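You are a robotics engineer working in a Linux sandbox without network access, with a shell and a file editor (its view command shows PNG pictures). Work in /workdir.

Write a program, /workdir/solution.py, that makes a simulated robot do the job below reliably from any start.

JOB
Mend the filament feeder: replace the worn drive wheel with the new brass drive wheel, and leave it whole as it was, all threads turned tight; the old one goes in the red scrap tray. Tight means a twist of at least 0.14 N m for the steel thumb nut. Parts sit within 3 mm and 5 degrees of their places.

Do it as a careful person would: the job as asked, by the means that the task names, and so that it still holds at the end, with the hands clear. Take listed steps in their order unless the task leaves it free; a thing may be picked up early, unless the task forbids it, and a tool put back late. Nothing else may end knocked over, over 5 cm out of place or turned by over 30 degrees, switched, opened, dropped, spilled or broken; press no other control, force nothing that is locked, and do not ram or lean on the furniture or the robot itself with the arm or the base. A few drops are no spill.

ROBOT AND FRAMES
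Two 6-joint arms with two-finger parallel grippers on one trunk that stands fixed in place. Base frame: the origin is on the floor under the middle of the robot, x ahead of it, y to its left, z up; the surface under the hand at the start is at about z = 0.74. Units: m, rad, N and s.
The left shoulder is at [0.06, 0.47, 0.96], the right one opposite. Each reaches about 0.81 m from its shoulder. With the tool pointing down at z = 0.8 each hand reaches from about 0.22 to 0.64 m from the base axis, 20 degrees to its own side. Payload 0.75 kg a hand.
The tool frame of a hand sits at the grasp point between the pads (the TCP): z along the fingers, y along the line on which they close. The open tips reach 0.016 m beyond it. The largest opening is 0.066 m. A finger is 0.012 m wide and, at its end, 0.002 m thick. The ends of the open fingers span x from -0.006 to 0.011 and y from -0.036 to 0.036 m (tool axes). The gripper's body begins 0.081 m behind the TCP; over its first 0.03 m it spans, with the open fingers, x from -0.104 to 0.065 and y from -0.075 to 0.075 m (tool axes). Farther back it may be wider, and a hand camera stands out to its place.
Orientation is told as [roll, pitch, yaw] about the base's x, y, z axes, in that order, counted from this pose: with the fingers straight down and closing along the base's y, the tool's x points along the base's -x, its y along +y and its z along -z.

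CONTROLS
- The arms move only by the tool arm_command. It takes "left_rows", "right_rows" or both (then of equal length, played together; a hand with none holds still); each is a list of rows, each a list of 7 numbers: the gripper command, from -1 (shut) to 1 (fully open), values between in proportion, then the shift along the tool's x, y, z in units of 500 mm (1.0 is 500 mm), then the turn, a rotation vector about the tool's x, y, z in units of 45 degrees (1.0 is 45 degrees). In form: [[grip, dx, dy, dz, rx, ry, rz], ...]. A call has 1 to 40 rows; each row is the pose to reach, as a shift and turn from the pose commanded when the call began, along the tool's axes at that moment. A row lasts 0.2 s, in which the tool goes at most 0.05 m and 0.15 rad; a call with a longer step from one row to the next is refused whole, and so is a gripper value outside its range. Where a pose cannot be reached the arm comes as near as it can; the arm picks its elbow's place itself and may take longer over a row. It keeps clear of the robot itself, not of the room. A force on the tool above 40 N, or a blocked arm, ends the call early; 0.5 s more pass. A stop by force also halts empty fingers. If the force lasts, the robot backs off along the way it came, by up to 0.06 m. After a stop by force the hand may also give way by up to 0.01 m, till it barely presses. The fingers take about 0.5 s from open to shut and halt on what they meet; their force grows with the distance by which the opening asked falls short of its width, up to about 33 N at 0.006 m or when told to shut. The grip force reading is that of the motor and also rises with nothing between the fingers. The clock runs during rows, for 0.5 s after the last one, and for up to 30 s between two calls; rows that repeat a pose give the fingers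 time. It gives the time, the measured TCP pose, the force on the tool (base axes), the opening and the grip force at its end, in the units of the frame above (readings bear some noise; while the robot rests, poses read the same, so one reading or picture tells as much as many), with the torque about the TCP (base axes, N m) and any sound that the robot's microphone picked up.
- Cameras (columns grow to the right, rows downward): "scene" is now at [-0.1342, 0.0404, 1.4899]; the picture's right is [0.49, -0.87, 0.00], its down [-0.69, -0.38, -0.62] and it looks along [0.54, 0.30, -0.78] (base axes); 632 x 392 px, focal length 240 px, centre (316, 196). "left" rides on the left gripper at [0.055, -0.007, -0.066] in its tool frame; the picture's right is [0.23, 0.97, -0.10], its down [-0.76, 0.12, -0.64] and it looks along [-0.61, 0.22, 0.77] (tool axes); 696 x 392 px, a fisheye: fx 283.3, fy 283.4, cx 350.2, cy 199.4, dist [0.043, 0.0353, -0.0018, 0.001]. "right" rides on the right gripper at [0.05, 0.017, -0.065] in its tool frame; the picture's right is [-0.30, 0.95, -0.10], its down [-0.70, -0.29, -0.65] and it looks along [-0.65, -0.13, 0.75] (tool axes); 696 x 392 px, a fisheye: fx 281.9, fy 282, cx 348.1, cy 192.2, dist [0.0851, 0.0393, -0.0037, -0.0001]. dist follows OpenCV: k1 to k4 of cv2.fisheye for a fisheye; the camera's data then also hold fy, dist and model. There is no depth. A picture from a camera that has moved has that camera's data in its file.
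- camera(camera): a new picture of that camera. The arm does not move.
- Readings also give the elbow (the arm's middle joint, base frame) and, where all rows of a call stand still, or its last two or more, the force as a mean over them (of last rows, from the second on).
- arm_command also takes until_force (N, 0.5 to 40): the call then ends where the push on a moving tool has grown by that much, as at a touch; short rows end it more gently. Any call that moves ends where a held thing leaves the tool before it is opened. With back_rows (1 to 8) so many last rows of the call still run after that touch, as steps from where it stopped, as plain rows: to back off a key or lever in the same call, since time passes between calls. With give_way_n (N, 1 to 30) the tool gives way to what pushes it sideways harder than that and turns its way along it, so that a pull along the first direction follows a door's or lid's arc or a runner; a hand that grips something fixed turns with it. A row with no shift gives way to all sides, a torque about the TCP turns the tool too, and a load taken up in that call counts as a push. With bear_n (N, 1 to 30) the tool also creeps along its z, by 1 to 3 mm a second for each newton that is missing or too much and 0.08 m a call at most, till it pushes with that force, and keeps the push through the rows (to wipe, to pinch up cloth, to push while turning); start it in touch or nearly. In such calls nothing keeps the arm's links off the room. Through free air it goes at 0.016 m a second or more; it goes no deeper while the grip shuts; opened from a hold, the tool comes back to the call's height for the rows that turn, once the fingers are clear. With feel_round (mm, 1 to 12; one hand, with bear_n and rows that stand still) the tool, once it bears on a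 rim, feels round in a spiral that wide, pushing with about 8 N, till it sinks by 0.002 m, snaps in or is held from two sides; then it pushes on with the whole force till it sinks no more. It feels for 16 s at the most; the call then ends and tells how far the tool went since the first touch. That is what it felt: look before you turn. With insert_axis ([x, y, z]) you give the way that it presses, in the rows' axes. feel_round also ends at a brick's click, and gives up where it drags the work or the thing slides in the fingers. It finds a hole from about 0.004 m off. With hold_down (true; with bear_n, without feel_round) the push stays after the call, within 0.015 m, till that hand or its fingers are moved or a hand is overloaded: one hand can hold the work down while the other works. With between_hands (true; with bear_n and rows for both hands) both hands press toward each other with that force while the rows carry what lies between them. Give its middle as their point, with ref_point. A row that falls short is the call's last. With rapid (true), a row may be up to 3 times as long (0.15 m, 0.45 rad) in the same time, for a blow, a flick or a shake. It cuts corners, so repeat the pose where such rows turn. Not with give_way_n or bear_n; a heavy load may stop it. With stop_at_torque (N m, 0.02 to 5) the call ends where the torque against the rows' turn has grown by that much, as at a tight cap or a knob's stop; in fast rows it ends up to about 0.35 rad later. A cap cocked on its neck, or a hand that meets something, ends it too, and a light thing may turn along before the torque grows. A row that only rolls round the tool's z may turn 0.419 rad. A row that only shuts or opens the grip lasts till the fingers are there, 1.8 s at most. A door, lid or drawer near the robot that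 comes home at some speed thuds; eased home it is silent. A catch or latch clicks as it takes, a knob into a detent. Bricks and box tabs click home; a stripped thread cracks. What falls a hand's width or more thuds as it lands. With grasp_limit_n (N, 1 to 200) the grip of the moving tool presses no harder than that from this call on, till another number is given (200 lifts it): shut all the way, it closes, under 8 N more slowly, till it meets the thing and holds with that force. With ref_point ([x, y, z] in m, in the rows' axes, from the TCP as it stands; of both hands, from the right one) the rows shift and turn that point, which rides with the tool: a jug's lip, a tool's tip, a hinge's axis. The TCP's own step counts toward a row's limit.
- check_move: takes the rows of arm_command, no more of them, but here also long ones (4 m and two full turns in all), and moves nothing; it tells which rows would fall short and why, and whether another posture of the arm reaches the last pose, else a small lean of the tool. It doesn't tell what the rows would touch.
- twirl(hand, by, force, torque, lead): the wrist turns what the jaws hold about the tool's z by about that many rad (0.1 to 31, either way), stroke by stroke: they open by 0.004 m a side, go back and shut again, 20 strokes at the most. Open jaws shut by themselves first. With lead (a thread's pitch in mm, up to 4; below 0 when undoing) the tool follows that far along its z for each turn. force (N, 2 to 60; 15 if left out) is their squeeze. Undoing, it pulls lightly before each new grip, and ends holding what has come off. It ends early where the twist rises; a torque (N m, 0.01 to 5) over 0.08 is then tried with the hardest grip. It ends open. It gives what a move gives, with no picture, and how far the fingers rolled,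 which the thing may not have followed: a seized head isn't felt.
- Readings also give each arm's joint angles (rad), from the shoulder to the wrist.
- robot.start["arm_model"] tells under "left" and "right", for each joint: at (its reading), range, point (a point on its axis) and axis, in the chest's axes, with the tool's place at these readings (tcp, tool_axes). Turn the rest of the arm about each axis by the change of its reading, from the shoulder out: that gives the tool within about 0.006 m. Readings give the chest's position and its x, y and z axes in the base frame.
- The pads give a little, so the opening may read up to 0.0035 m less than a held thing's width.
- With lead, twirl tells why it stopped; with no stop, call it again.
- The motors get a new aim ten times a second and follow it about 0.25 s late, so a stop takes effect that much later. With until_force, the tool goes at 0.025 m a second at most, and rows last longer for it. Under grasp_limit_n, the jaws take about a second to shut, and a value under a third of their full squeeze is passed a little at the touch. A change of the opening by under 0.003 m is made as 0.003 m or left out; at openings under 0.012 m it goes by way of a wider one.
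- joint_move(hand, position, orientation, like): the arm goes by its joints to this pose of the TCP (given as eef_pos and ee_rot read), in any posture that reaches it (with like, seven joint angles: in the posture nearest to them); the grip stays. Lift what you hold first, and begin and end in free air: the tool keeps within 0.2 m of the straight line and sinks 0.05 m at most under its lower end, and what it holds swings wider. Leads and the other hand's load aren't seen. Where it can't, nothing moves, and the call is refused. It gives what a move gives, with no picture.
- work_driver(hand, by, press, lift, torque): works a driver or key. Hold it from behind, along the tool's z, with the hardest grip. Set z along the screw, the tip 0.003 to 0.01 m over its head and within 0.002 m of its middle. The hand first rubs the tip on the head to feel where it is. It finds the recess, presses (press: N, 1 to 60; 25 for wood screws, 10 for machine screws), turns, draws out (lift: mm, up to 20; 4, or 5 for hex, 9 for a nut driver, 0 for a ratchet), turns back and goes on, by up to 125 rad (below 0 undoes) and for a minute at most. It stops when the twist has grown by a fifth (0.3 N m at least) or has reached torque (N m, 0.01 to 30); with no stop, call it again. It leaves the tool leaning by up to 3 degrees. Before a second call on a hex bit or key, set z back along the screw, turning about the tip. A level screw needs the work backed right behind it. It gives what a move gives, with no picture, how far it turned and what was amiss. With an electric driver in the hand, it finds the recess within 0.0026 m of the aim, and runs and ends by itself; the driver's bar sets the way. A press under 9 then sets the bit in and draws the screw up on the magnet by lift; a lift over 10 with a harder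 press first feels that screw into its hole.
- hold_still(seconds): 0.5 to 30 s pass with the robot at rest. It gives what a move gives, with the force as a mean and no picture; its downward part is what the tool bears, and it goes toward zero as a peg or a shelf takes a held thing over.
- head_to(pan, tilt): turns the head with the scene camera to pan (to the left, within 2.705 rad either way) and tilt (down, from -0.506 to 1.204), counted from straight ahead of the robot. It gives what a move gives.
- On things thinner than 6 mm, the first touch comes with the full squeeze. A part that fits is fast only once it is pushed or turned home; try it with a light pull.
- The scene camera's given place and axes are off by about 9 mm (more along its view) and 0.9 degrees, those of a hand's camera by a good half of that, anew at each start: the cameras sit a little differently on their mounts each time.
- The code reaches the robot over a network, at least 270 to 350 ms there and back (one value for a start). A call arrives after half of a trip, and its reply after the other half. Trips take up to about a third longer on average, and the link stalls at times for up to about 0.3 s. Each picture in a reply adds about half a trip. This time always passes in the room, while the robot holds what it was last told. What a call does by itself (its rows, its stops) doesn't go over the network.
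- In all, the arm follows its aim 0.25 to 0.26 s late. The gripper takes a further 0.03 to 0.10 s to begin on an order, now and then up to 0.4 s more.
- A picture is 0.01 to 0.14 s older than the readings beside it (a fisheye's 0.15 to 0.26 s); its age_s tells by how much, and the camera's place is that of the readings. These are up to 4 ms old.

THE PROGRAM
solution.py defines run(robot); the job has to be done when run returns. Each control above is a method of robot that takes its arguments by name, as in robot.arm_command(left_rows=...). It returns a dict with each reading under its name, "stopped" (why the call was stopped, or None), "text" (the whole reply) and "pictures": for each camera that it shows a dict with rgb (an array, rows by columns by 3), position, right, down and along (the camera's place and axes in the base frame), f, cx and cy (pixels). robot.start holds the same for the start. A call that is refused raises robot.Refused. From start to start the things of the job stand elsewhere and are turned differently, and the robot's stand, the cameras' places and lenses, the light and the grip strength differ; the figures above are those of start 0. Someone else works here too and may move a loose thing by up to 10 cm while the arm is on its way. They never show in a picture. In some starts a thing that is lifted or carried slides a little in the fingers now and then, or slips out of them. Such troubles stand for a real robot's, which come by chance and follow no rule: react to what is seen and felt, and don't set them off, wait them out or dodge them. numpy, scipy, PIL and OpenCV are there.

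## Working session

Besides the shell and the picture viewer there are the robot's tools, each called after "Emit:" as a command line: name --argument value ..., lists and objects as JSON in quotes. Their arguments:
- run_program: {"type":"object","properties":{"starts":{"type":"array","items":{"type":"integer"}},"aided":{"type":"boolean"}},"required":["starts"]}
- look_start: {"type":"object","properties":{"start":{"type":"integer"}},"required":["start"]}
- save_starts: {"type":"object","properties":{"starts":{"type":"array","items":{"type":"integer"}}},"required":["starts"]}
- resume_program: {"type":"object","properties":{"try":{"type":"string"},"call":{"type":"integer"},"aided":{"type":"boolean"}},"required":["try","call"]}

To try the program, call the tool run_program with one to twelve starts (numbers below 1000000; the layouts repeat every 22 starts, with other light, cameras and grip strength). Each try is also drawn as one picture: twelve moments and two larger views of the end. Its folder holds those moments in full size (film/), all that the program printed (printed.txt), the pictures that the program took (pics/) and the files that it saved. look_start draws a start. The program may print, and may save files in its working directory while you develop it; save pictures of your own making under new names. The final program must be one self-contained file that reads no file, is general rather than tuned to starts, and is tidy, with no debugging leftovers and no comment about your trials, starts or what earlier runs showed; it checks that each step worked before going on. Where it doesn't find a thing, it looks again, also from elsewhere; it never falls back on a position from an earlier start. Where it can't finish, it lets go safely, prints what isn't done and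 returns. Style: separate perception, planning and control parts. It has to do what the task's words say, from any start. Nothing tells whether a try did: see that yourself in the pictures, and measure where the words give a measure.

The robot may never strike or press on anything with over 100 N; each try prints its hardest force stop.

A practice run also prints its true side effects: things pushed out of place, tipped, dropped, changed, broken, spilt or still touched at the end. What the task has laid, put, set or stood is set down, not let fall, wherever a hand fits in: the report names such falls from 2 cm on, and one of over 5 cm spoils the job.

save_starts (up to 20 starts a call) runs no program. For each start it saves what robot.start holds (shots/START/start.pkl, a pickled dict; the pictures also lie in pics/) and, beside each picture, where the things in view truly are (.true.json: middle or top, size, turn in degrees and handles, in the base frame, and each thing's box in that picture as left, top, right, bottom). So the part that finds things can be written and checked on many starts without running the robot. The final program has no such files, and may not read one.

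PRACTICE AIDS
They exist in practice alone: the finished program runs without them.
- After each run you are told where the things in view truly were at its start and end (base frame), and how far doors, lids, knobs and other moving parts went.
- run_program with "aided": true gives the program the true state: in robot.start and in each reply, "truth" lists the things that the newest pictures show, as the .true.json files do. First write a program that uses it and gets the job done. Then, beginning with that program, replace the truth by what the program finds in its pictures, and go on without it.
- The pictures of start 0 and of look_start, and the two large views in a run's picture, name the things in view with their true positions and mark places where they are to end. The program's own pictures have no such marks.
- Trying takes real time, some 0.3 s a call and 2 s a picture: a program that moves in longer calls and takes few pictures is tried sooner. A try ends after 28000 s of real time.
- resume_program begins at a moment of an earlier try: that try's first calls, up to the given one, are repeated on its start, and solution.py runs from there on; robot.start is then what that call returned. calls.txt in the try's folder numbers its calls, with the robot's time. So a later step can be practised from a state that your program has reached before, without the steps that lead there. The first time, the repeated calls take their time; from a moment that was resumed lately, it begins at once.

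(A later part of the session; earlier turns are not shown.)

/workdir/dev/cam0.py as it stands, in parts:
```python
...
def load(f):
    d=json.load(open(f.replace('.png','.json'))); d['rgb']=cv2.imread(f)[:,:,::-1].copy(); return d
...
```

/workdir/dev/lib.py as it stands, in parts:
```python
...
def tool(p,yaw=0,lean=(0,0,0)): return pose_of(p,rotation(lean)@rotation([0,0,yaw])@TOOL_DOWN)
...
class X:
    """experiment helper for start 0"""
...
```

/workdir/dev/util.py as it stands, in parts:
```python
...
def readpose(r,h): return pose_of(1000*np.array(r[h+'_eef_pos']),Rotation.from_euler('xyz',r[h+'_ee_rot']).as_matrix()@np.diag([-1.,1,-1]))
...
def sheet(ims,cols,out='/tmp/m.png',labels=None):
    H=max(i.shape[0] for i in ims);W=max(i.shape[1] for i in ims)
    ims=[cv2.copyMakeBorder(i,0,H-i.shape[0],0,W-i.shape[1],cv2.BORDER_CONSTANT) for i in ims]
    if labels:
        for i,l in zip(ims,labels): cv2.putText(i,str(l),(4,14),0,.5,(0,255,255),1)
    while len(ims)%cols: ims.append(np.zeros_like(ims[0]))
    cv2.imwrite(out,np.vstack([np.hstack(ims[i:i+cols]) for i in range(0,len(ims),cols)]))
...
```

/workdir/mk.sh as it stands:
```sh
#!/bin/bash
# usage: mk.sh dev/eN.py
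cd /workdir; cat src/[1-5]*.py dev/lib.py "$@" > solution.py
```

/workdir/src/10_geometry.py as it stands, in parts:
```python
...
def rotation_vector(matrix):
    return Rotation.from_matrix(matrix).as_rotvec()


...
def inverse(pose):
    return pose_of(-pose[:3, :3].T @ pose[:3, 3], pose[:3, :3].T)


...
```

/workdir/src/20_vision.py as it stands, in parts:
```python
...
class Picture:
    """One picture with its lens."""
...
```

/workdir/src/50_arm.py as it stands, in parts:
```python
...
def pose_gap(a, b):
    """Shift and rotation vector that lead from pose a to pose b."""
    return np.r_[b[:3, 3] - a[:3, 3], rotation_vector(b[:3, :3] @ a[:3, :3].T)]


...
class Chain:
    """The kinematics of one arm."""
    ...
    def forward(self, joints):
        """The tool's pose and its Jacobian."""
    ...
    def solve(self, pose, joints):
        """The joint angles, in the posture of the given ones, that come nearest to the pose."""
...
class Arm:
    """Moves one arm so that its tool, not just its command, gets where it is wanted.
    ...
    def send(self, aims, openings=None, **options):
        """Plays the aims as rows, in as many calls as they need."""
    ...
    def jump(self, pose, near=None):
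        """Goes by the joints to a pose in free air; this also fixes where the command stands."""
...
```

```bash
cd /workdir && grep -n -E 't 2[456][0-9]\.' runs/009_start0/log.txt | cut -c1-260; cat > /tmp/t.py <<'E'
for f in ['src/10_geometry.py','src/20_vision.py','dev/util.py']: exec(open(f).read())
D=pickle.load(open('runs/009_start0/views.pkl','rb'))
print([(i,d[0]) for i,d in enumerate(D)])
I=[i for i,d in enumerate(D) if d[0].split()[0] in('gripped','inhand','parked')]
ims=[np.ascontiguousarray(D[i][2]['rgb'][::-1,::-1,::-1][60:330,200:520]) for i in I]
sheet(ims,6,labels=[f'{i} {D[i][0]}' for i in I])
E
python3 /tmp/t.py
```

```text
39:lifted t 244.8 tip [ 46.1  -2.2 123.6] z [-0.9 -0.8] roll 0.43 gap 19.4 F [-0.1  0.6 -3.1] T -0.02 gf 33.2 []
42:go2 miss 2.4 t 248.1 tip [ 44.6  -3.3 143.2] z [-1.3 -1.1] roll 0.43 gap 19.4 F [-3.8  2.2 -2.2] T 0.0 gf 33.1 []
45:go5 miss 3.4 t 258.9 tip [-199.3  -37.7   14.5] z [0.  0.1] roll 0.11 gap 0.0 F [ 1.4 -0.9 -3.3] T 0.0 gf 25.7 []
48:down t 261.7 tip [-198.7  -35.2   13. ] z [0.2 1. ] roll 0.11 gap 0.0 F [-7.3  2.6 32.6] T 0.03 gf 26.1 []
[(0, 'above red hand wheel'), (1, 'gripped red hand wheel'), (2, 'inhand red hand wheel'), (3, 'inhand red hand wheel'), (4, 'parked red hand wheel'), (5, 'at nut'), (6, 'gripped nut'), (7, 'inhand steel thumb nut'), (8, 'inhand steel thumb nut'), (9, 'parked steel thumb nut'), (10, 'at nut'), (11, 'gripped nut'), (12, 'inhand steel thumb nut'), (13, 'inhand steel thumb nut'), (14, 'parked steel thumb nut'), (15, 'cover on'), (16, 'cover on'), (17, 'cover on'), (18, 'cover on'), (19, 'cover on'), (20, 'cover on'), (21, 'cover on'), (22, 'cover on'), (23, 'above feeder cover'), (24, 'gripped feeder cover'), (25, 'inhand feeder cover'), (26, 'inhand feeder cover'), (27, 'parked feeder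 cover'), (28, 'gear on'), (29, 'gear on'), (30, 'gear on'), (31, 'gear on'), (32, 'gear on'), (33, 'gear on'), (34, 'gear on'), (35, 'gear on'), (36, 'above white gear'), (37, 'gripped white gear'), (38, 'inhand white gear'), (39, 'inhand white gear'), (40, 'parked white gear'), (41, 'wheel on'), (42, 'wheel on'), (43, 'wheel on'), (44, 'wheel on'), (45, 'wheel on'), (46, 'wheel on'), (47, 'wheel on'), (48, 'wheel on'), (49, 'above worn drive wheel'), (50, 'gripped worn drive wheel'), (51, 'inhand worn drive wheel'), (52, 'inhand worn drive wheel'), (53, 'parked worn drive wheel'), (54, 'bare'), (55, 'bare'), (56, 'bare'), (57, 'bare'), (58, 'bare'), (59, 'bare'), (60, 'bare'), (61, 'bare')]
```

View /tmp/m.png

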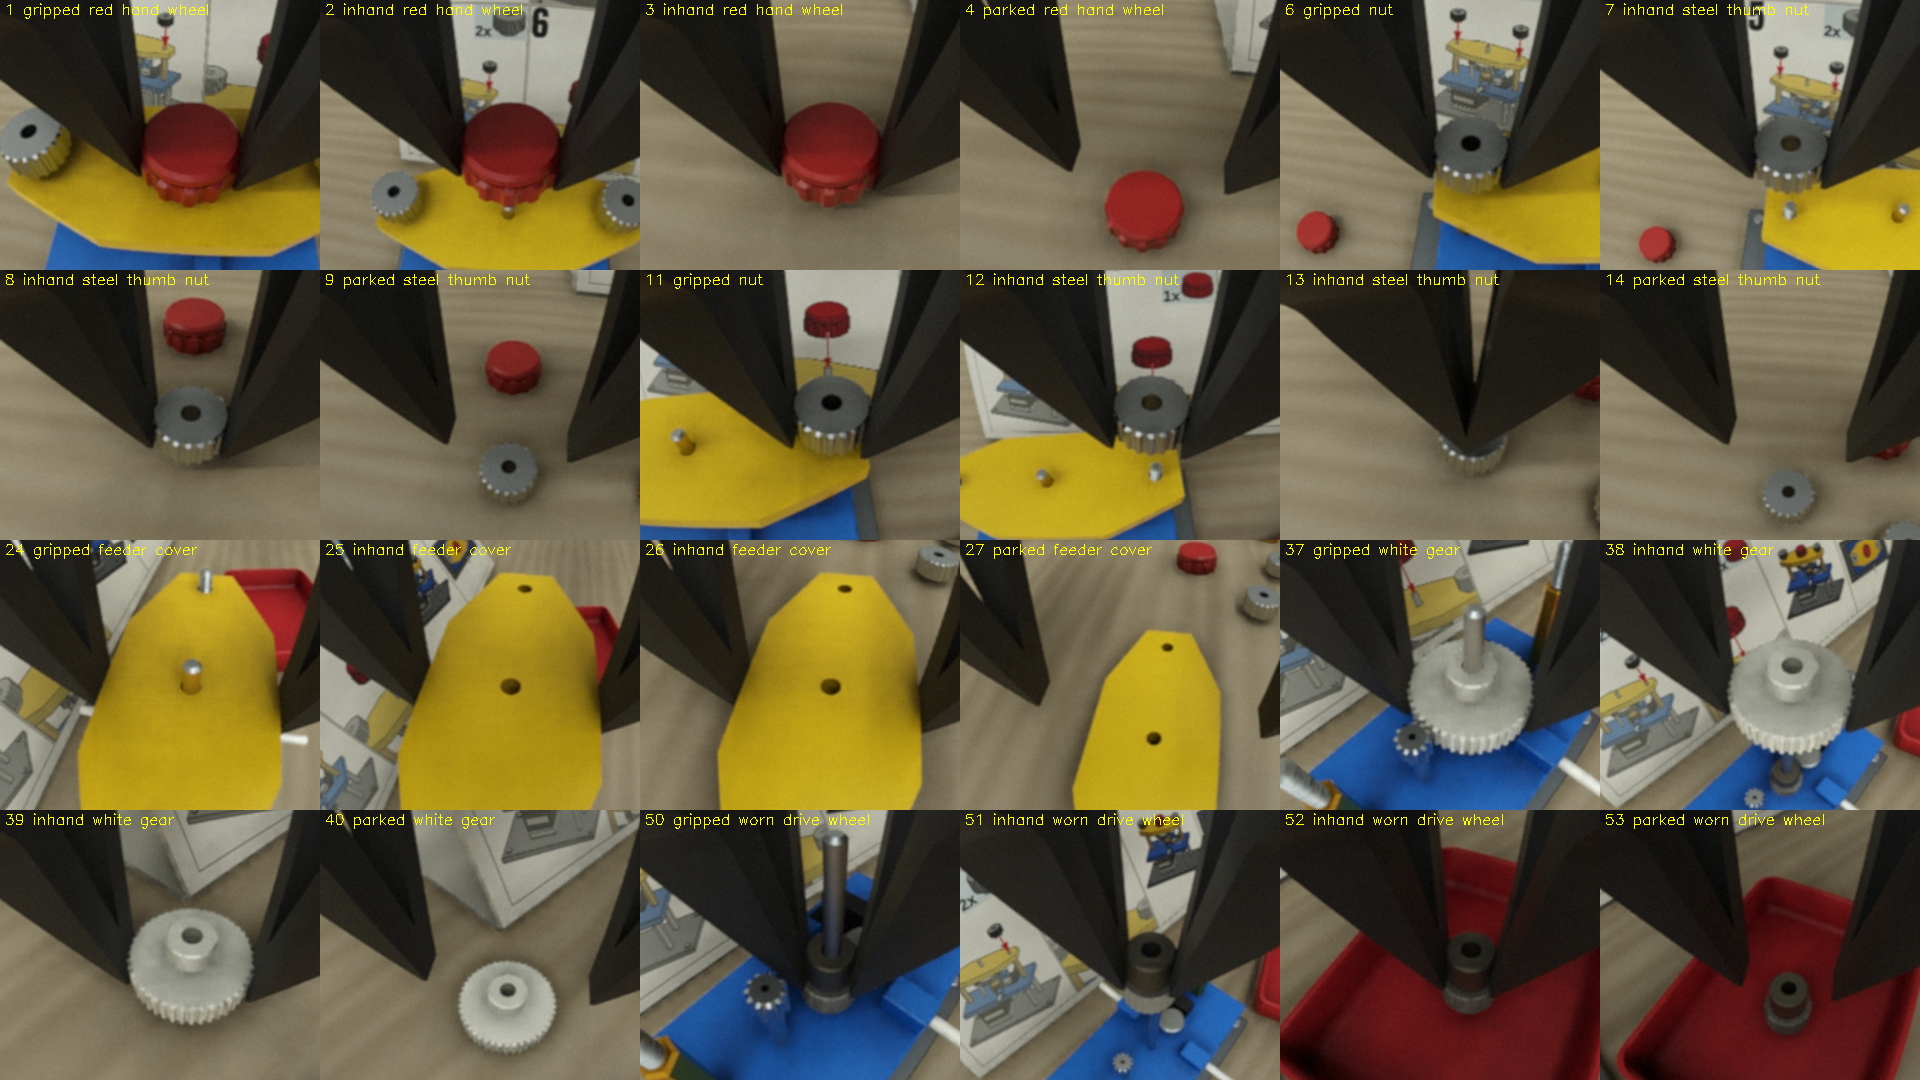

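```bash
cd /workdir && cat > dev/e9.py <<'E'
def run(robot):
    A=Arm(robot,'left'); out=[]; rng=np.random.default_rng(1)
    A.jump(tool([500,330,900])); q0=A.chain.solve(A.aim,A.joints)
    amp=np.array([10,24,22,10,10,12])/1000
    def cmd(tag,q,n=1):
        A.send([A.chain.forward(q)[0]]*n); out.append((tag,q-q0,A.joints-q0,np.array(A.reply['left_joint angles'])[A.chain.used]-q0,A.force,A.torque,A.reply['time']))
    w=np.r_[np.arange(0,10),np.arange(10,-10,-1),np.arange(-10,10),np.arange(10,0,-1)]/10
    for s in w: cmd('tri',q0+amp*s)
    for i in range(8): cmd('hold',q0+amp*.1,3)
    for i in range(50): cmd('rand',q0+amp*rng.uniform(-1,1,6),2)
    for i in range(16):
        c=q0+amp*rng.uniform(-.5,.5,6); n=[8,14][i%2]
        Q=[c+amp*1.0*(1-k/n)*(-1)**k for k in range(n+1)]
        A.send([A.chain.forward(q)[0] for q in Q for _ in range(2)]); cmd('dither%d'%n,c)
    pickle.dump(out,open('id.pkl','wb'))
E
./mk.sh dev/e9.py
```

```text
(no output)
```

Emit:
run_program --starts '[0,4]'

```text
start 0: the program ran to its end; ended at 245 s after 151 calls; force stops 0; side effects: none; picture: runs/010_start0/film.png
truly, at the start (base frame, m): brass drive wheel middle [0.405, 0.305, 0.751], turned -143.0 degrees; white gear middle [0.479, 0.228, 0.824], turned -83.0 degrees; feeder cover middle [0.479, 0.228, 0.837], turned -83.0 degrees; steel thumb nut middle [0.474, 0.275, 0.848], turned 58.0 degrees; steel thumb nut middle [0.485, 0.18, 0.849], turned 144.0 degrees; red hand wheel middle [0.479, 0.228, 0.849], turned -83.0 degrees; worn drive wheel middle [0.479, 0.228, 0.805], turned -83.0 degrees; scrap top [0.434, 0.068, 0.744], turned -68.0 degrees; red scrap tray middle [0.434, 0.068, 0.752], turned -68.0 degrees; leaflet middle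 [0.658, 0.133, 0.871], turned -88.0 degrees
truly, at the end (base frame, m): brass drive wheel middle [0.405, 0.305, 0.751], turned -143.0 degrees; white gear middle [0.479, 0.228, 0.824], turned -83.0 degrees; feeder cover middle [0.479, 0.228, 0.837], turned -83.0 degrees; steel thumb nut middle [0.474, 0.275, 0.848], turned 58.0 degrees; steel thumb nut middle [0.485, 0.18, 0.849], turned 144.0 degrees; red hand wheel middle [0.479, 0.228, 0.849], turned -83.0 degrees; worn drive wheel middle [0.479, 0.228, 0.805], turned -83.0 degrees; scrap top [0.434, 0.068, 0.744], turned -68.0 degrees; leaflet middle [0.658, 0.133, 0.871], turned -88.0 degrees; red scrap tray middle [0.434, 0.068, 0.752], turned -68.0 degrees

start 4: the program ran to its end; ended at 253 s after 151 calls; force stops 0; side effects: none; picture: runs/010_start4/film.png
truly, at the start (base frame, m): brass drive wheel middle [0.349, 0.005, 0.744], turned -87.0 degrees; feeder cover middle [0.489, 0.171, 0.829], turned -86.0 degrees; steel thumb nut middle [0.486, 0.218, 0.84], turned -86.0 degrees; steel thumb nut middle [0.492, 0.123, 0.84], turned 60.0 degrees; red hand wheel middle [0.489, 0.171, 0.841], turned -86.0 degrees; scrap top [0.49, -0.04, 0.737], turned -101.0 degrees; red scrap tray middle [0.49, -0.04, 0.746], turned -101.0 degrees; leaflet middle [0.674, 0.253, 0.862], turned -82.0 degrees
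truly, at the end (base frame, m): brass drive wheel middle [0.349, 0.005, 0.744], turned -87.0 degrees; feeder cover middle [0.489, 0.171, 0.829], turned -86.0 degrees; steel thumb nut middle [0.486, 0.218, 0.84], turned -86.0 degrees; steel thumb nut middle [0.492, 0.123, 0.84], turned 60.0 degrees; red hand wheel middle [0.489, 0.171, 0.841], turned -86.0 degrees; scrap top [0.49, -0.04, 0.737], turned -101.0 degrees; leaflet middle [0.674, 0.253, 0.862], turned -82.0 degrees; red scrap tray middle [0.49, -0.04, 0.746], turned -101.0 degrees
```

```bash
cd /workdir && python3 -c "import matplotlib; print(matplotlib.__version__)"; cat > dev/plot.py <<'E'
import numpy as np,cv2
def panel(series,W=300,H=260,title='',xl=None,yl=None):
    im=np.full((H,W,3),255,np.uint8); X=np.concatenate([s[0] for s in series]);Y=np.concatenate([s[1] for s in series])
    xl=xl or (X.min(),X.max()+1e-9); yl=yl or (Y.min(),Y.max()+1e-9)
    f=lambda x,y:(int(25+(x-xl[0])/(xl[1]-xl[0])*(W-35)),int(H-18-(y-yl[0])/(yl[1]-yl[0])*(H-36)))
    cv2.line(im,f(xl[0],0),f(xl[1],0),(200,)*3);cv2.line(im,f(0,yl[0]),f(0,yl[1]),(200,)*3)
    for x,y,c,line in series:
        P=[f(a,b) for a,b in zip(x,y)]
        for p in P: cv2.circle(im,p,2,c,-1)
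        if line:
            for a,b in zip(P,P[1:]): cv2.line(im,a,b,c)
    cv2.putText(im,f'{title} x{xl[0]:.0f}..{xl[1]:.0f} y{yl[0]:.1f}..{yl[1]:.1f}',(3,12),0,.42,(0,0,0),1)
    return im
E
cat > /tmp/t.py <<'E'
import pickle,glob;exec(open('dev/plot.py').read())
np.set_printoptions(suppress=True,precision=1,linewidth=200)
rows=[]
for s in (0,4):
    D=pickle.load(open(f'runs/010_start{s}/id.pkl','rb'))
    g=lambda t,k:np.array([d[k] for d in D if d[0].startswith(t)])*1000
    rows.append(np.hstack([panel([(g('tri',1)[:,j],g('tri',2)[:,j],(200,0,0),1)],title=f'tri{j}') for j in range(6)]))
    c,m=g('rand',1),g('rand',2)
    rows.append(np.hstack([panel([(c[1:,j]-m[:-1,j],np.diff(m[:,j]),(0,0,200),0)],title=f'rand{j}') for j in range(6)]))
    print(g('hold',2))
    for t in('dither8','dither14'): e=g(t,1)-g(t,2); print(t,e.mean(0),e.std(0))
cv2.imwrite('/tmp/m.png',np.vstack(rows))
E
python3 /tmp/t.py
```

```text
[[ 4.7 32.6 19.9  4.  -0.6  3. ]
 [ 4.7 32.6 19.9  4.  -0.6  3. ]
 [ 4.7 32.6 19.9  4.  -0.6  3. ]
 [ 4.7 32.6 19.9  4.  -0.6  3. ]
 [ 4.7 32.6 19.9  4.  -0.6  3. ]
 [ 4.7 32.6 19.9  4.  -0.6  3. ]
 [ 4.7 32.6 19.9  4.  -0.6  3. ]
 [ 4.7 32.6 19.9  4.  -0.6  3. ]]
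dither8 [  0.6 -16.2 -12.3  -1.1   0.4   1.4] [1.2 2.5 2.9 2.3 2.2 2.6]
dither14 [ -0.1 -18.  -11.8  -1.5   0.1   0.5] [0.7 2.1 3.5 1.3 1.9 1.7]
[[ 6.1 31.5 19.6  1.1  1.7  8.4]
 [ 6.1 31.5 19.6  1.1  1.7  8.4]
 [ 6.1 31.5 19.6  1.1  1.7  8.4]
 [ 6.1 31.5 19.6  1.1  1.7  8.4]
 [ 6.1 31.5 19.6  1.1  1.7  8.4]
 [ 6.1 31.5 19.6  1.1  1.7  8.4]
 [ 6.1 31.5 19.6  1.1  1.7  8.4]
 [ 6.1 31.5 19.6  1.1  1.7  8.4]]
dither8 [ -0.5 -17.2 -13.3  -0.9   3.3  -0.4] [1.5 3.  3.5 1.8 3.6 1.8]
dither14 [ -0.2 -16.9 -12.3  -0.2   1.3   0.6] [1.4 2.2 2.3 1.3 3.4 0.8]Traceback (most recent call last):
  File "<string>", line 1, in <module>
    import matplotlib; print(matplotlib.__version__)
    ^^^^^^^^^^^^^^^^^
ModuleNotFoundError: No module named 'matplotlib'
```

View /tmp/m.png

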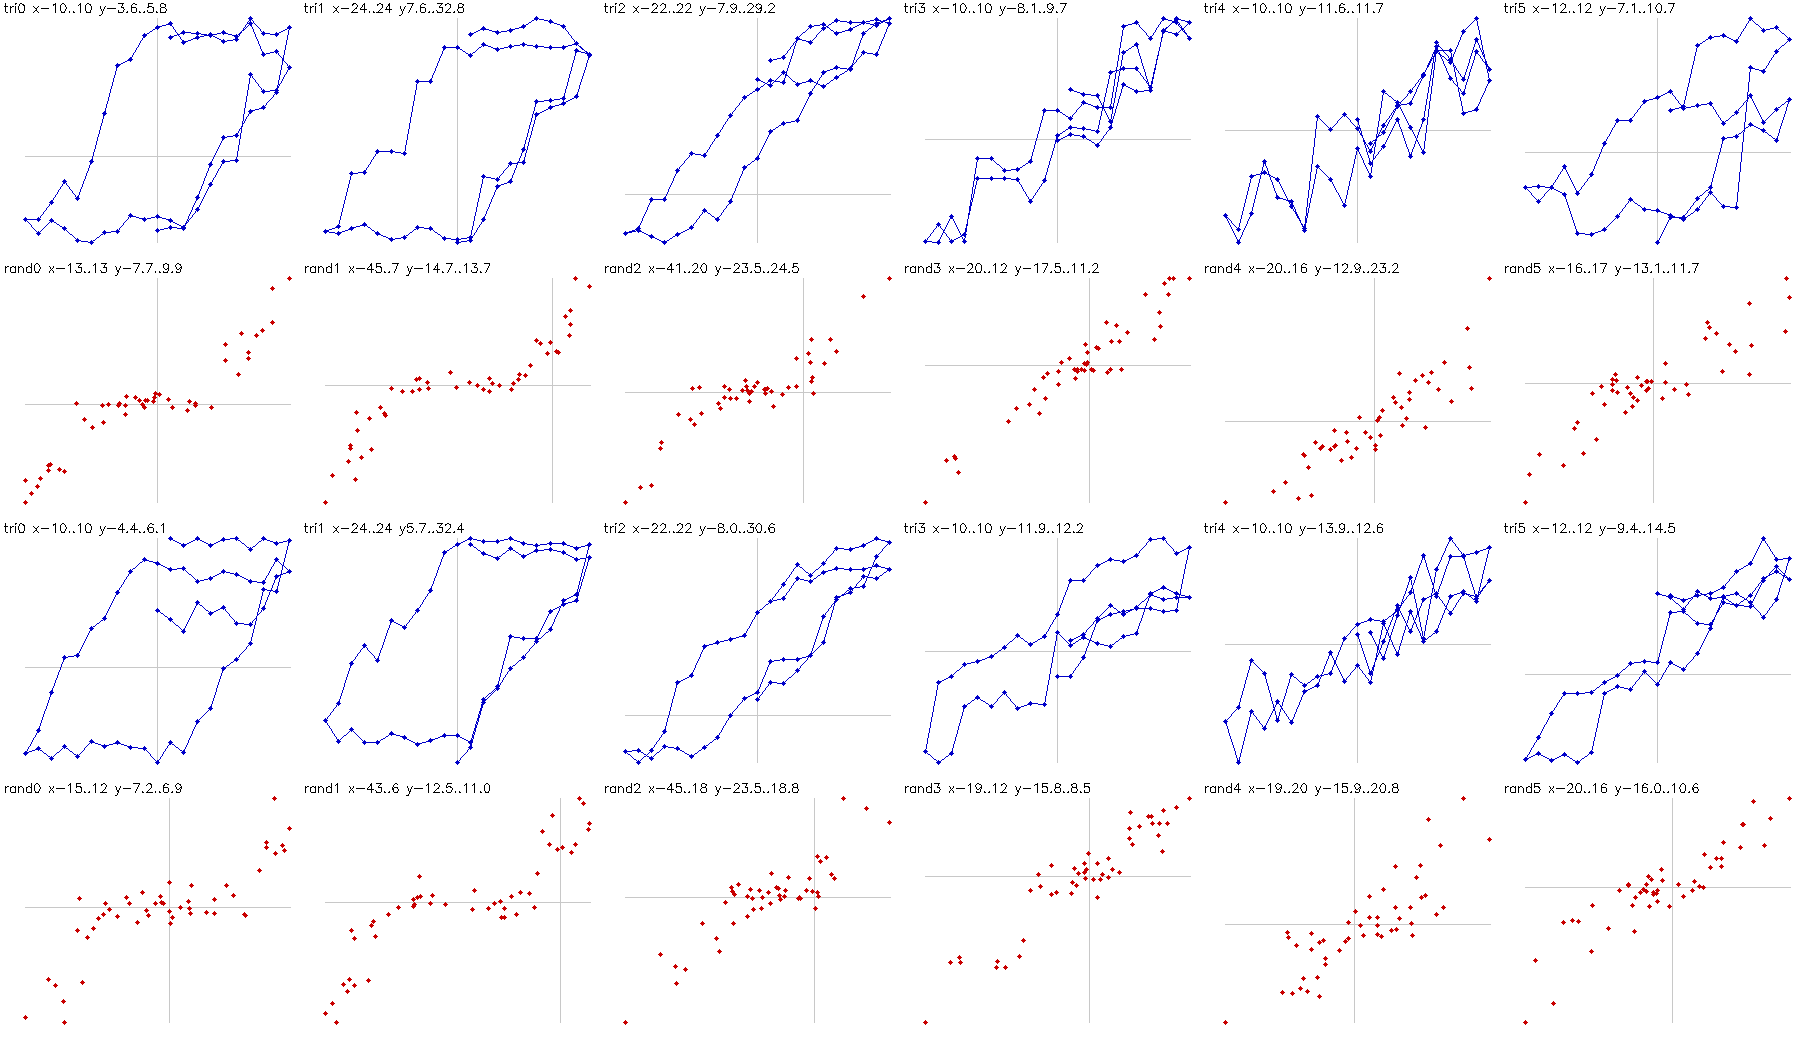

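```bash
cd /workdir && cat > /tmp/t.py <<'E'
import pickle,glob;exec(open('dev/plot.py').read())
np.set_printoptions(suppress=True,precision=1,linewidth=200)
rows=[]
for s in (0,4):
    D=pickle.load(open(f'runs/010_start{s}/id.pkl','rb'))
    g=lambda t,k:np.array([d[k] for d in D if d[0].startswith(t)])*1000
    rows.append(np.hstack([panel([(g('tri',1)[:,j],g('tri',3)[:,j],(200,0,0),1)],title=f'tri{j}') for j in range(6)]))
    c,m=g('rand',1),g('rand',3)
    rows.append(np.hstack([panel([(c[1:,j]-m[:-1,j],np.diff(m[:,j]),(0,0,200),0)],title=f'rand{j}') for j in range(6)]))
    e=g('',2)-g('',3); print('ik-read',e.mean(0),e.std(0))
    for t in('dither8','dither14'): e=g(t,1)-g(t,3); print(t,e.mean(0),e.std(0))
cv2.imwrite('/tmp/m.png',np.vstack(rows))
E
python3 /tmp/t.py; cat runs/009_start0/pics/$(ls runs/009_start0/pics | grep left.json | sed -n 3p) | tr -d ' \n'
```

```text
ik-read [-0.  -0.2 -0.1  0.   0.3 -0.4] [0.7 0.8 1.  0.8 1.  0.9]
dither8 [  0.3 -16.6 -12.2  -1.    0.8   0.9] [1.2 2.8 2.9 1.3 2.1 2.6]
dither14 [ -0.3 -18.4 -11.9  -1.    0.3  -0.2] [0.8 1.9 2.9 0.8 1.3 1.3]
ik-read [-0.5 -0.5  0.9 -0.  -0.4 -0.3] [0.6 0.7 1.  0.8 1.2 1. ]
dither8 [ -1.1 -18.1 -12.2  -0.6   2.9  -0.8] [1.4 3.1 3.6 1.6 2.9 1.9]
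dither14 [ -0.7 -17.2 -11.   -0.5   0.9   0.5] [0.9 2.3 2.6 1.1 2.8 1. ]
{"position":[0.4249,0.2231,0.926],"right":[-0.2327,0.9705,0.0625],"down":[0.7672,0.1438,0.625],"along":[0.5976,0.1934,-0.7781],"f":283.3,"cx":350.2,"cy":199.4,"fy":283.4,"dist":[0.043,0.0353,-0.0018,0.001],"model":"fisheye","age_s":0.201}
```

View /tmp/m.png

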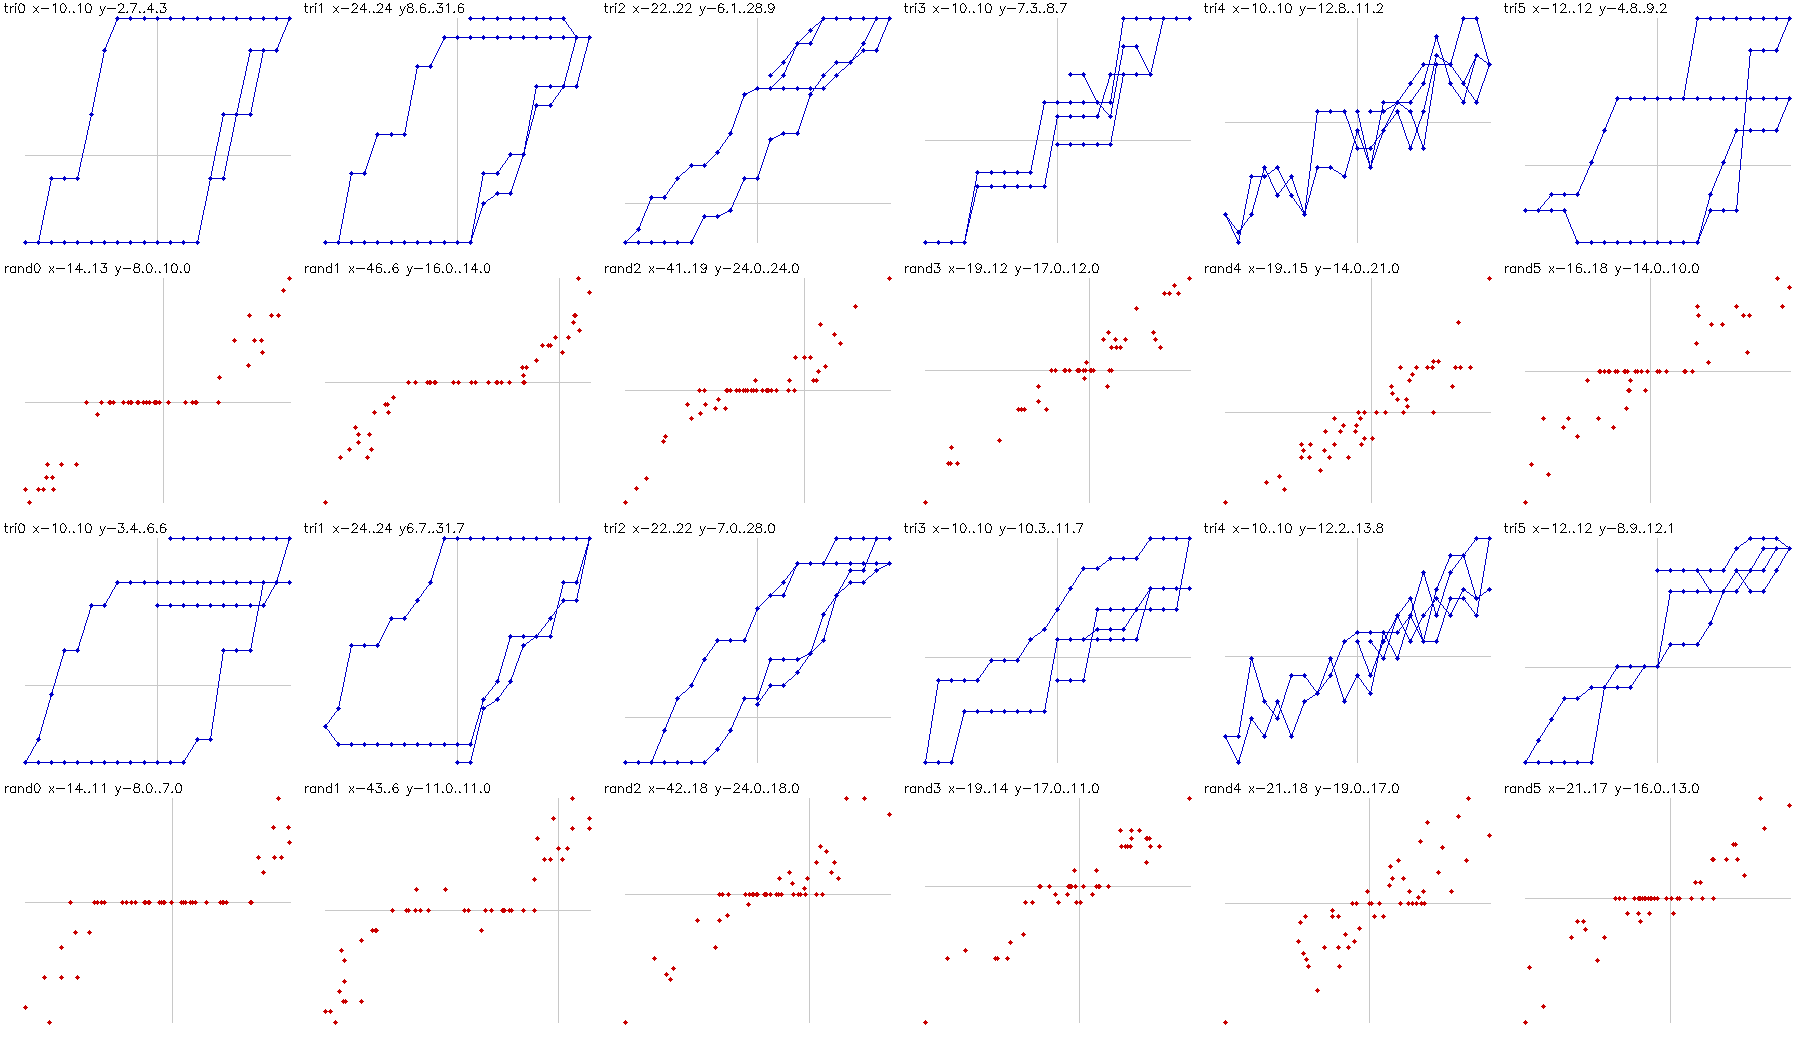

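```bash
cd /workdir && cat > /tmp/t.py <<'E'
for f in ['src/10_geometry.py','src/20_vision.py','src/50_arm.py','dev/util.py']: exec(open(f).read())
D=pickle.load(open('runs/009_start0/views.pkl','rb'))
ch=Chain(pickle.load(open('shots/0/start.pkl','rb')),'left')
E=[];C=[]
for t,r,p,_ in D:
    fk=ch.forward(np.array(r['left_joint angles'])[ch.used])[0]
    E.append(pose_gap(fk,readpose(r,'left'))*[1,1,1,1e3,1e3,1e3])
    for base in (fk,readpose(r,'left')):
        m=inverse(base)@Picture(p).told_pose; C.append(np.r_[m[:3,3],rotation_vector(m[:3,:3])*1e3])
E=np.array(E);C=np.array(C);print(E.mean(0),E.std(0));print(C[::2].std(0),C[1::2].std(0))
I=[i for i,d in enumerate(D) if d[0] in('bare',)][:6]
ims=[cv2.resize(np.ascontiguousarray(D[i][2]['rgb'][::-1,::-1,::-1][20:392,150:550]),None,fx=1.6,fy=1.6,interpolation=cv2.INTER_CUBIC) for i in I]
sheet(ims,3,labels=[f'{i} {D[i][0]}' for i in I])
E
python3 /tmp/t.py
```

```text
[-0.01  0.09  0.13 -0.14  0.15 -0.03] [0.29 0.34 0.29 0.8  1.33 0.93]
[0.26 0.27 0.31 1.27 1.17 0.99] [0.17 0.21 0.24 1.3  1.09 0.84]
```

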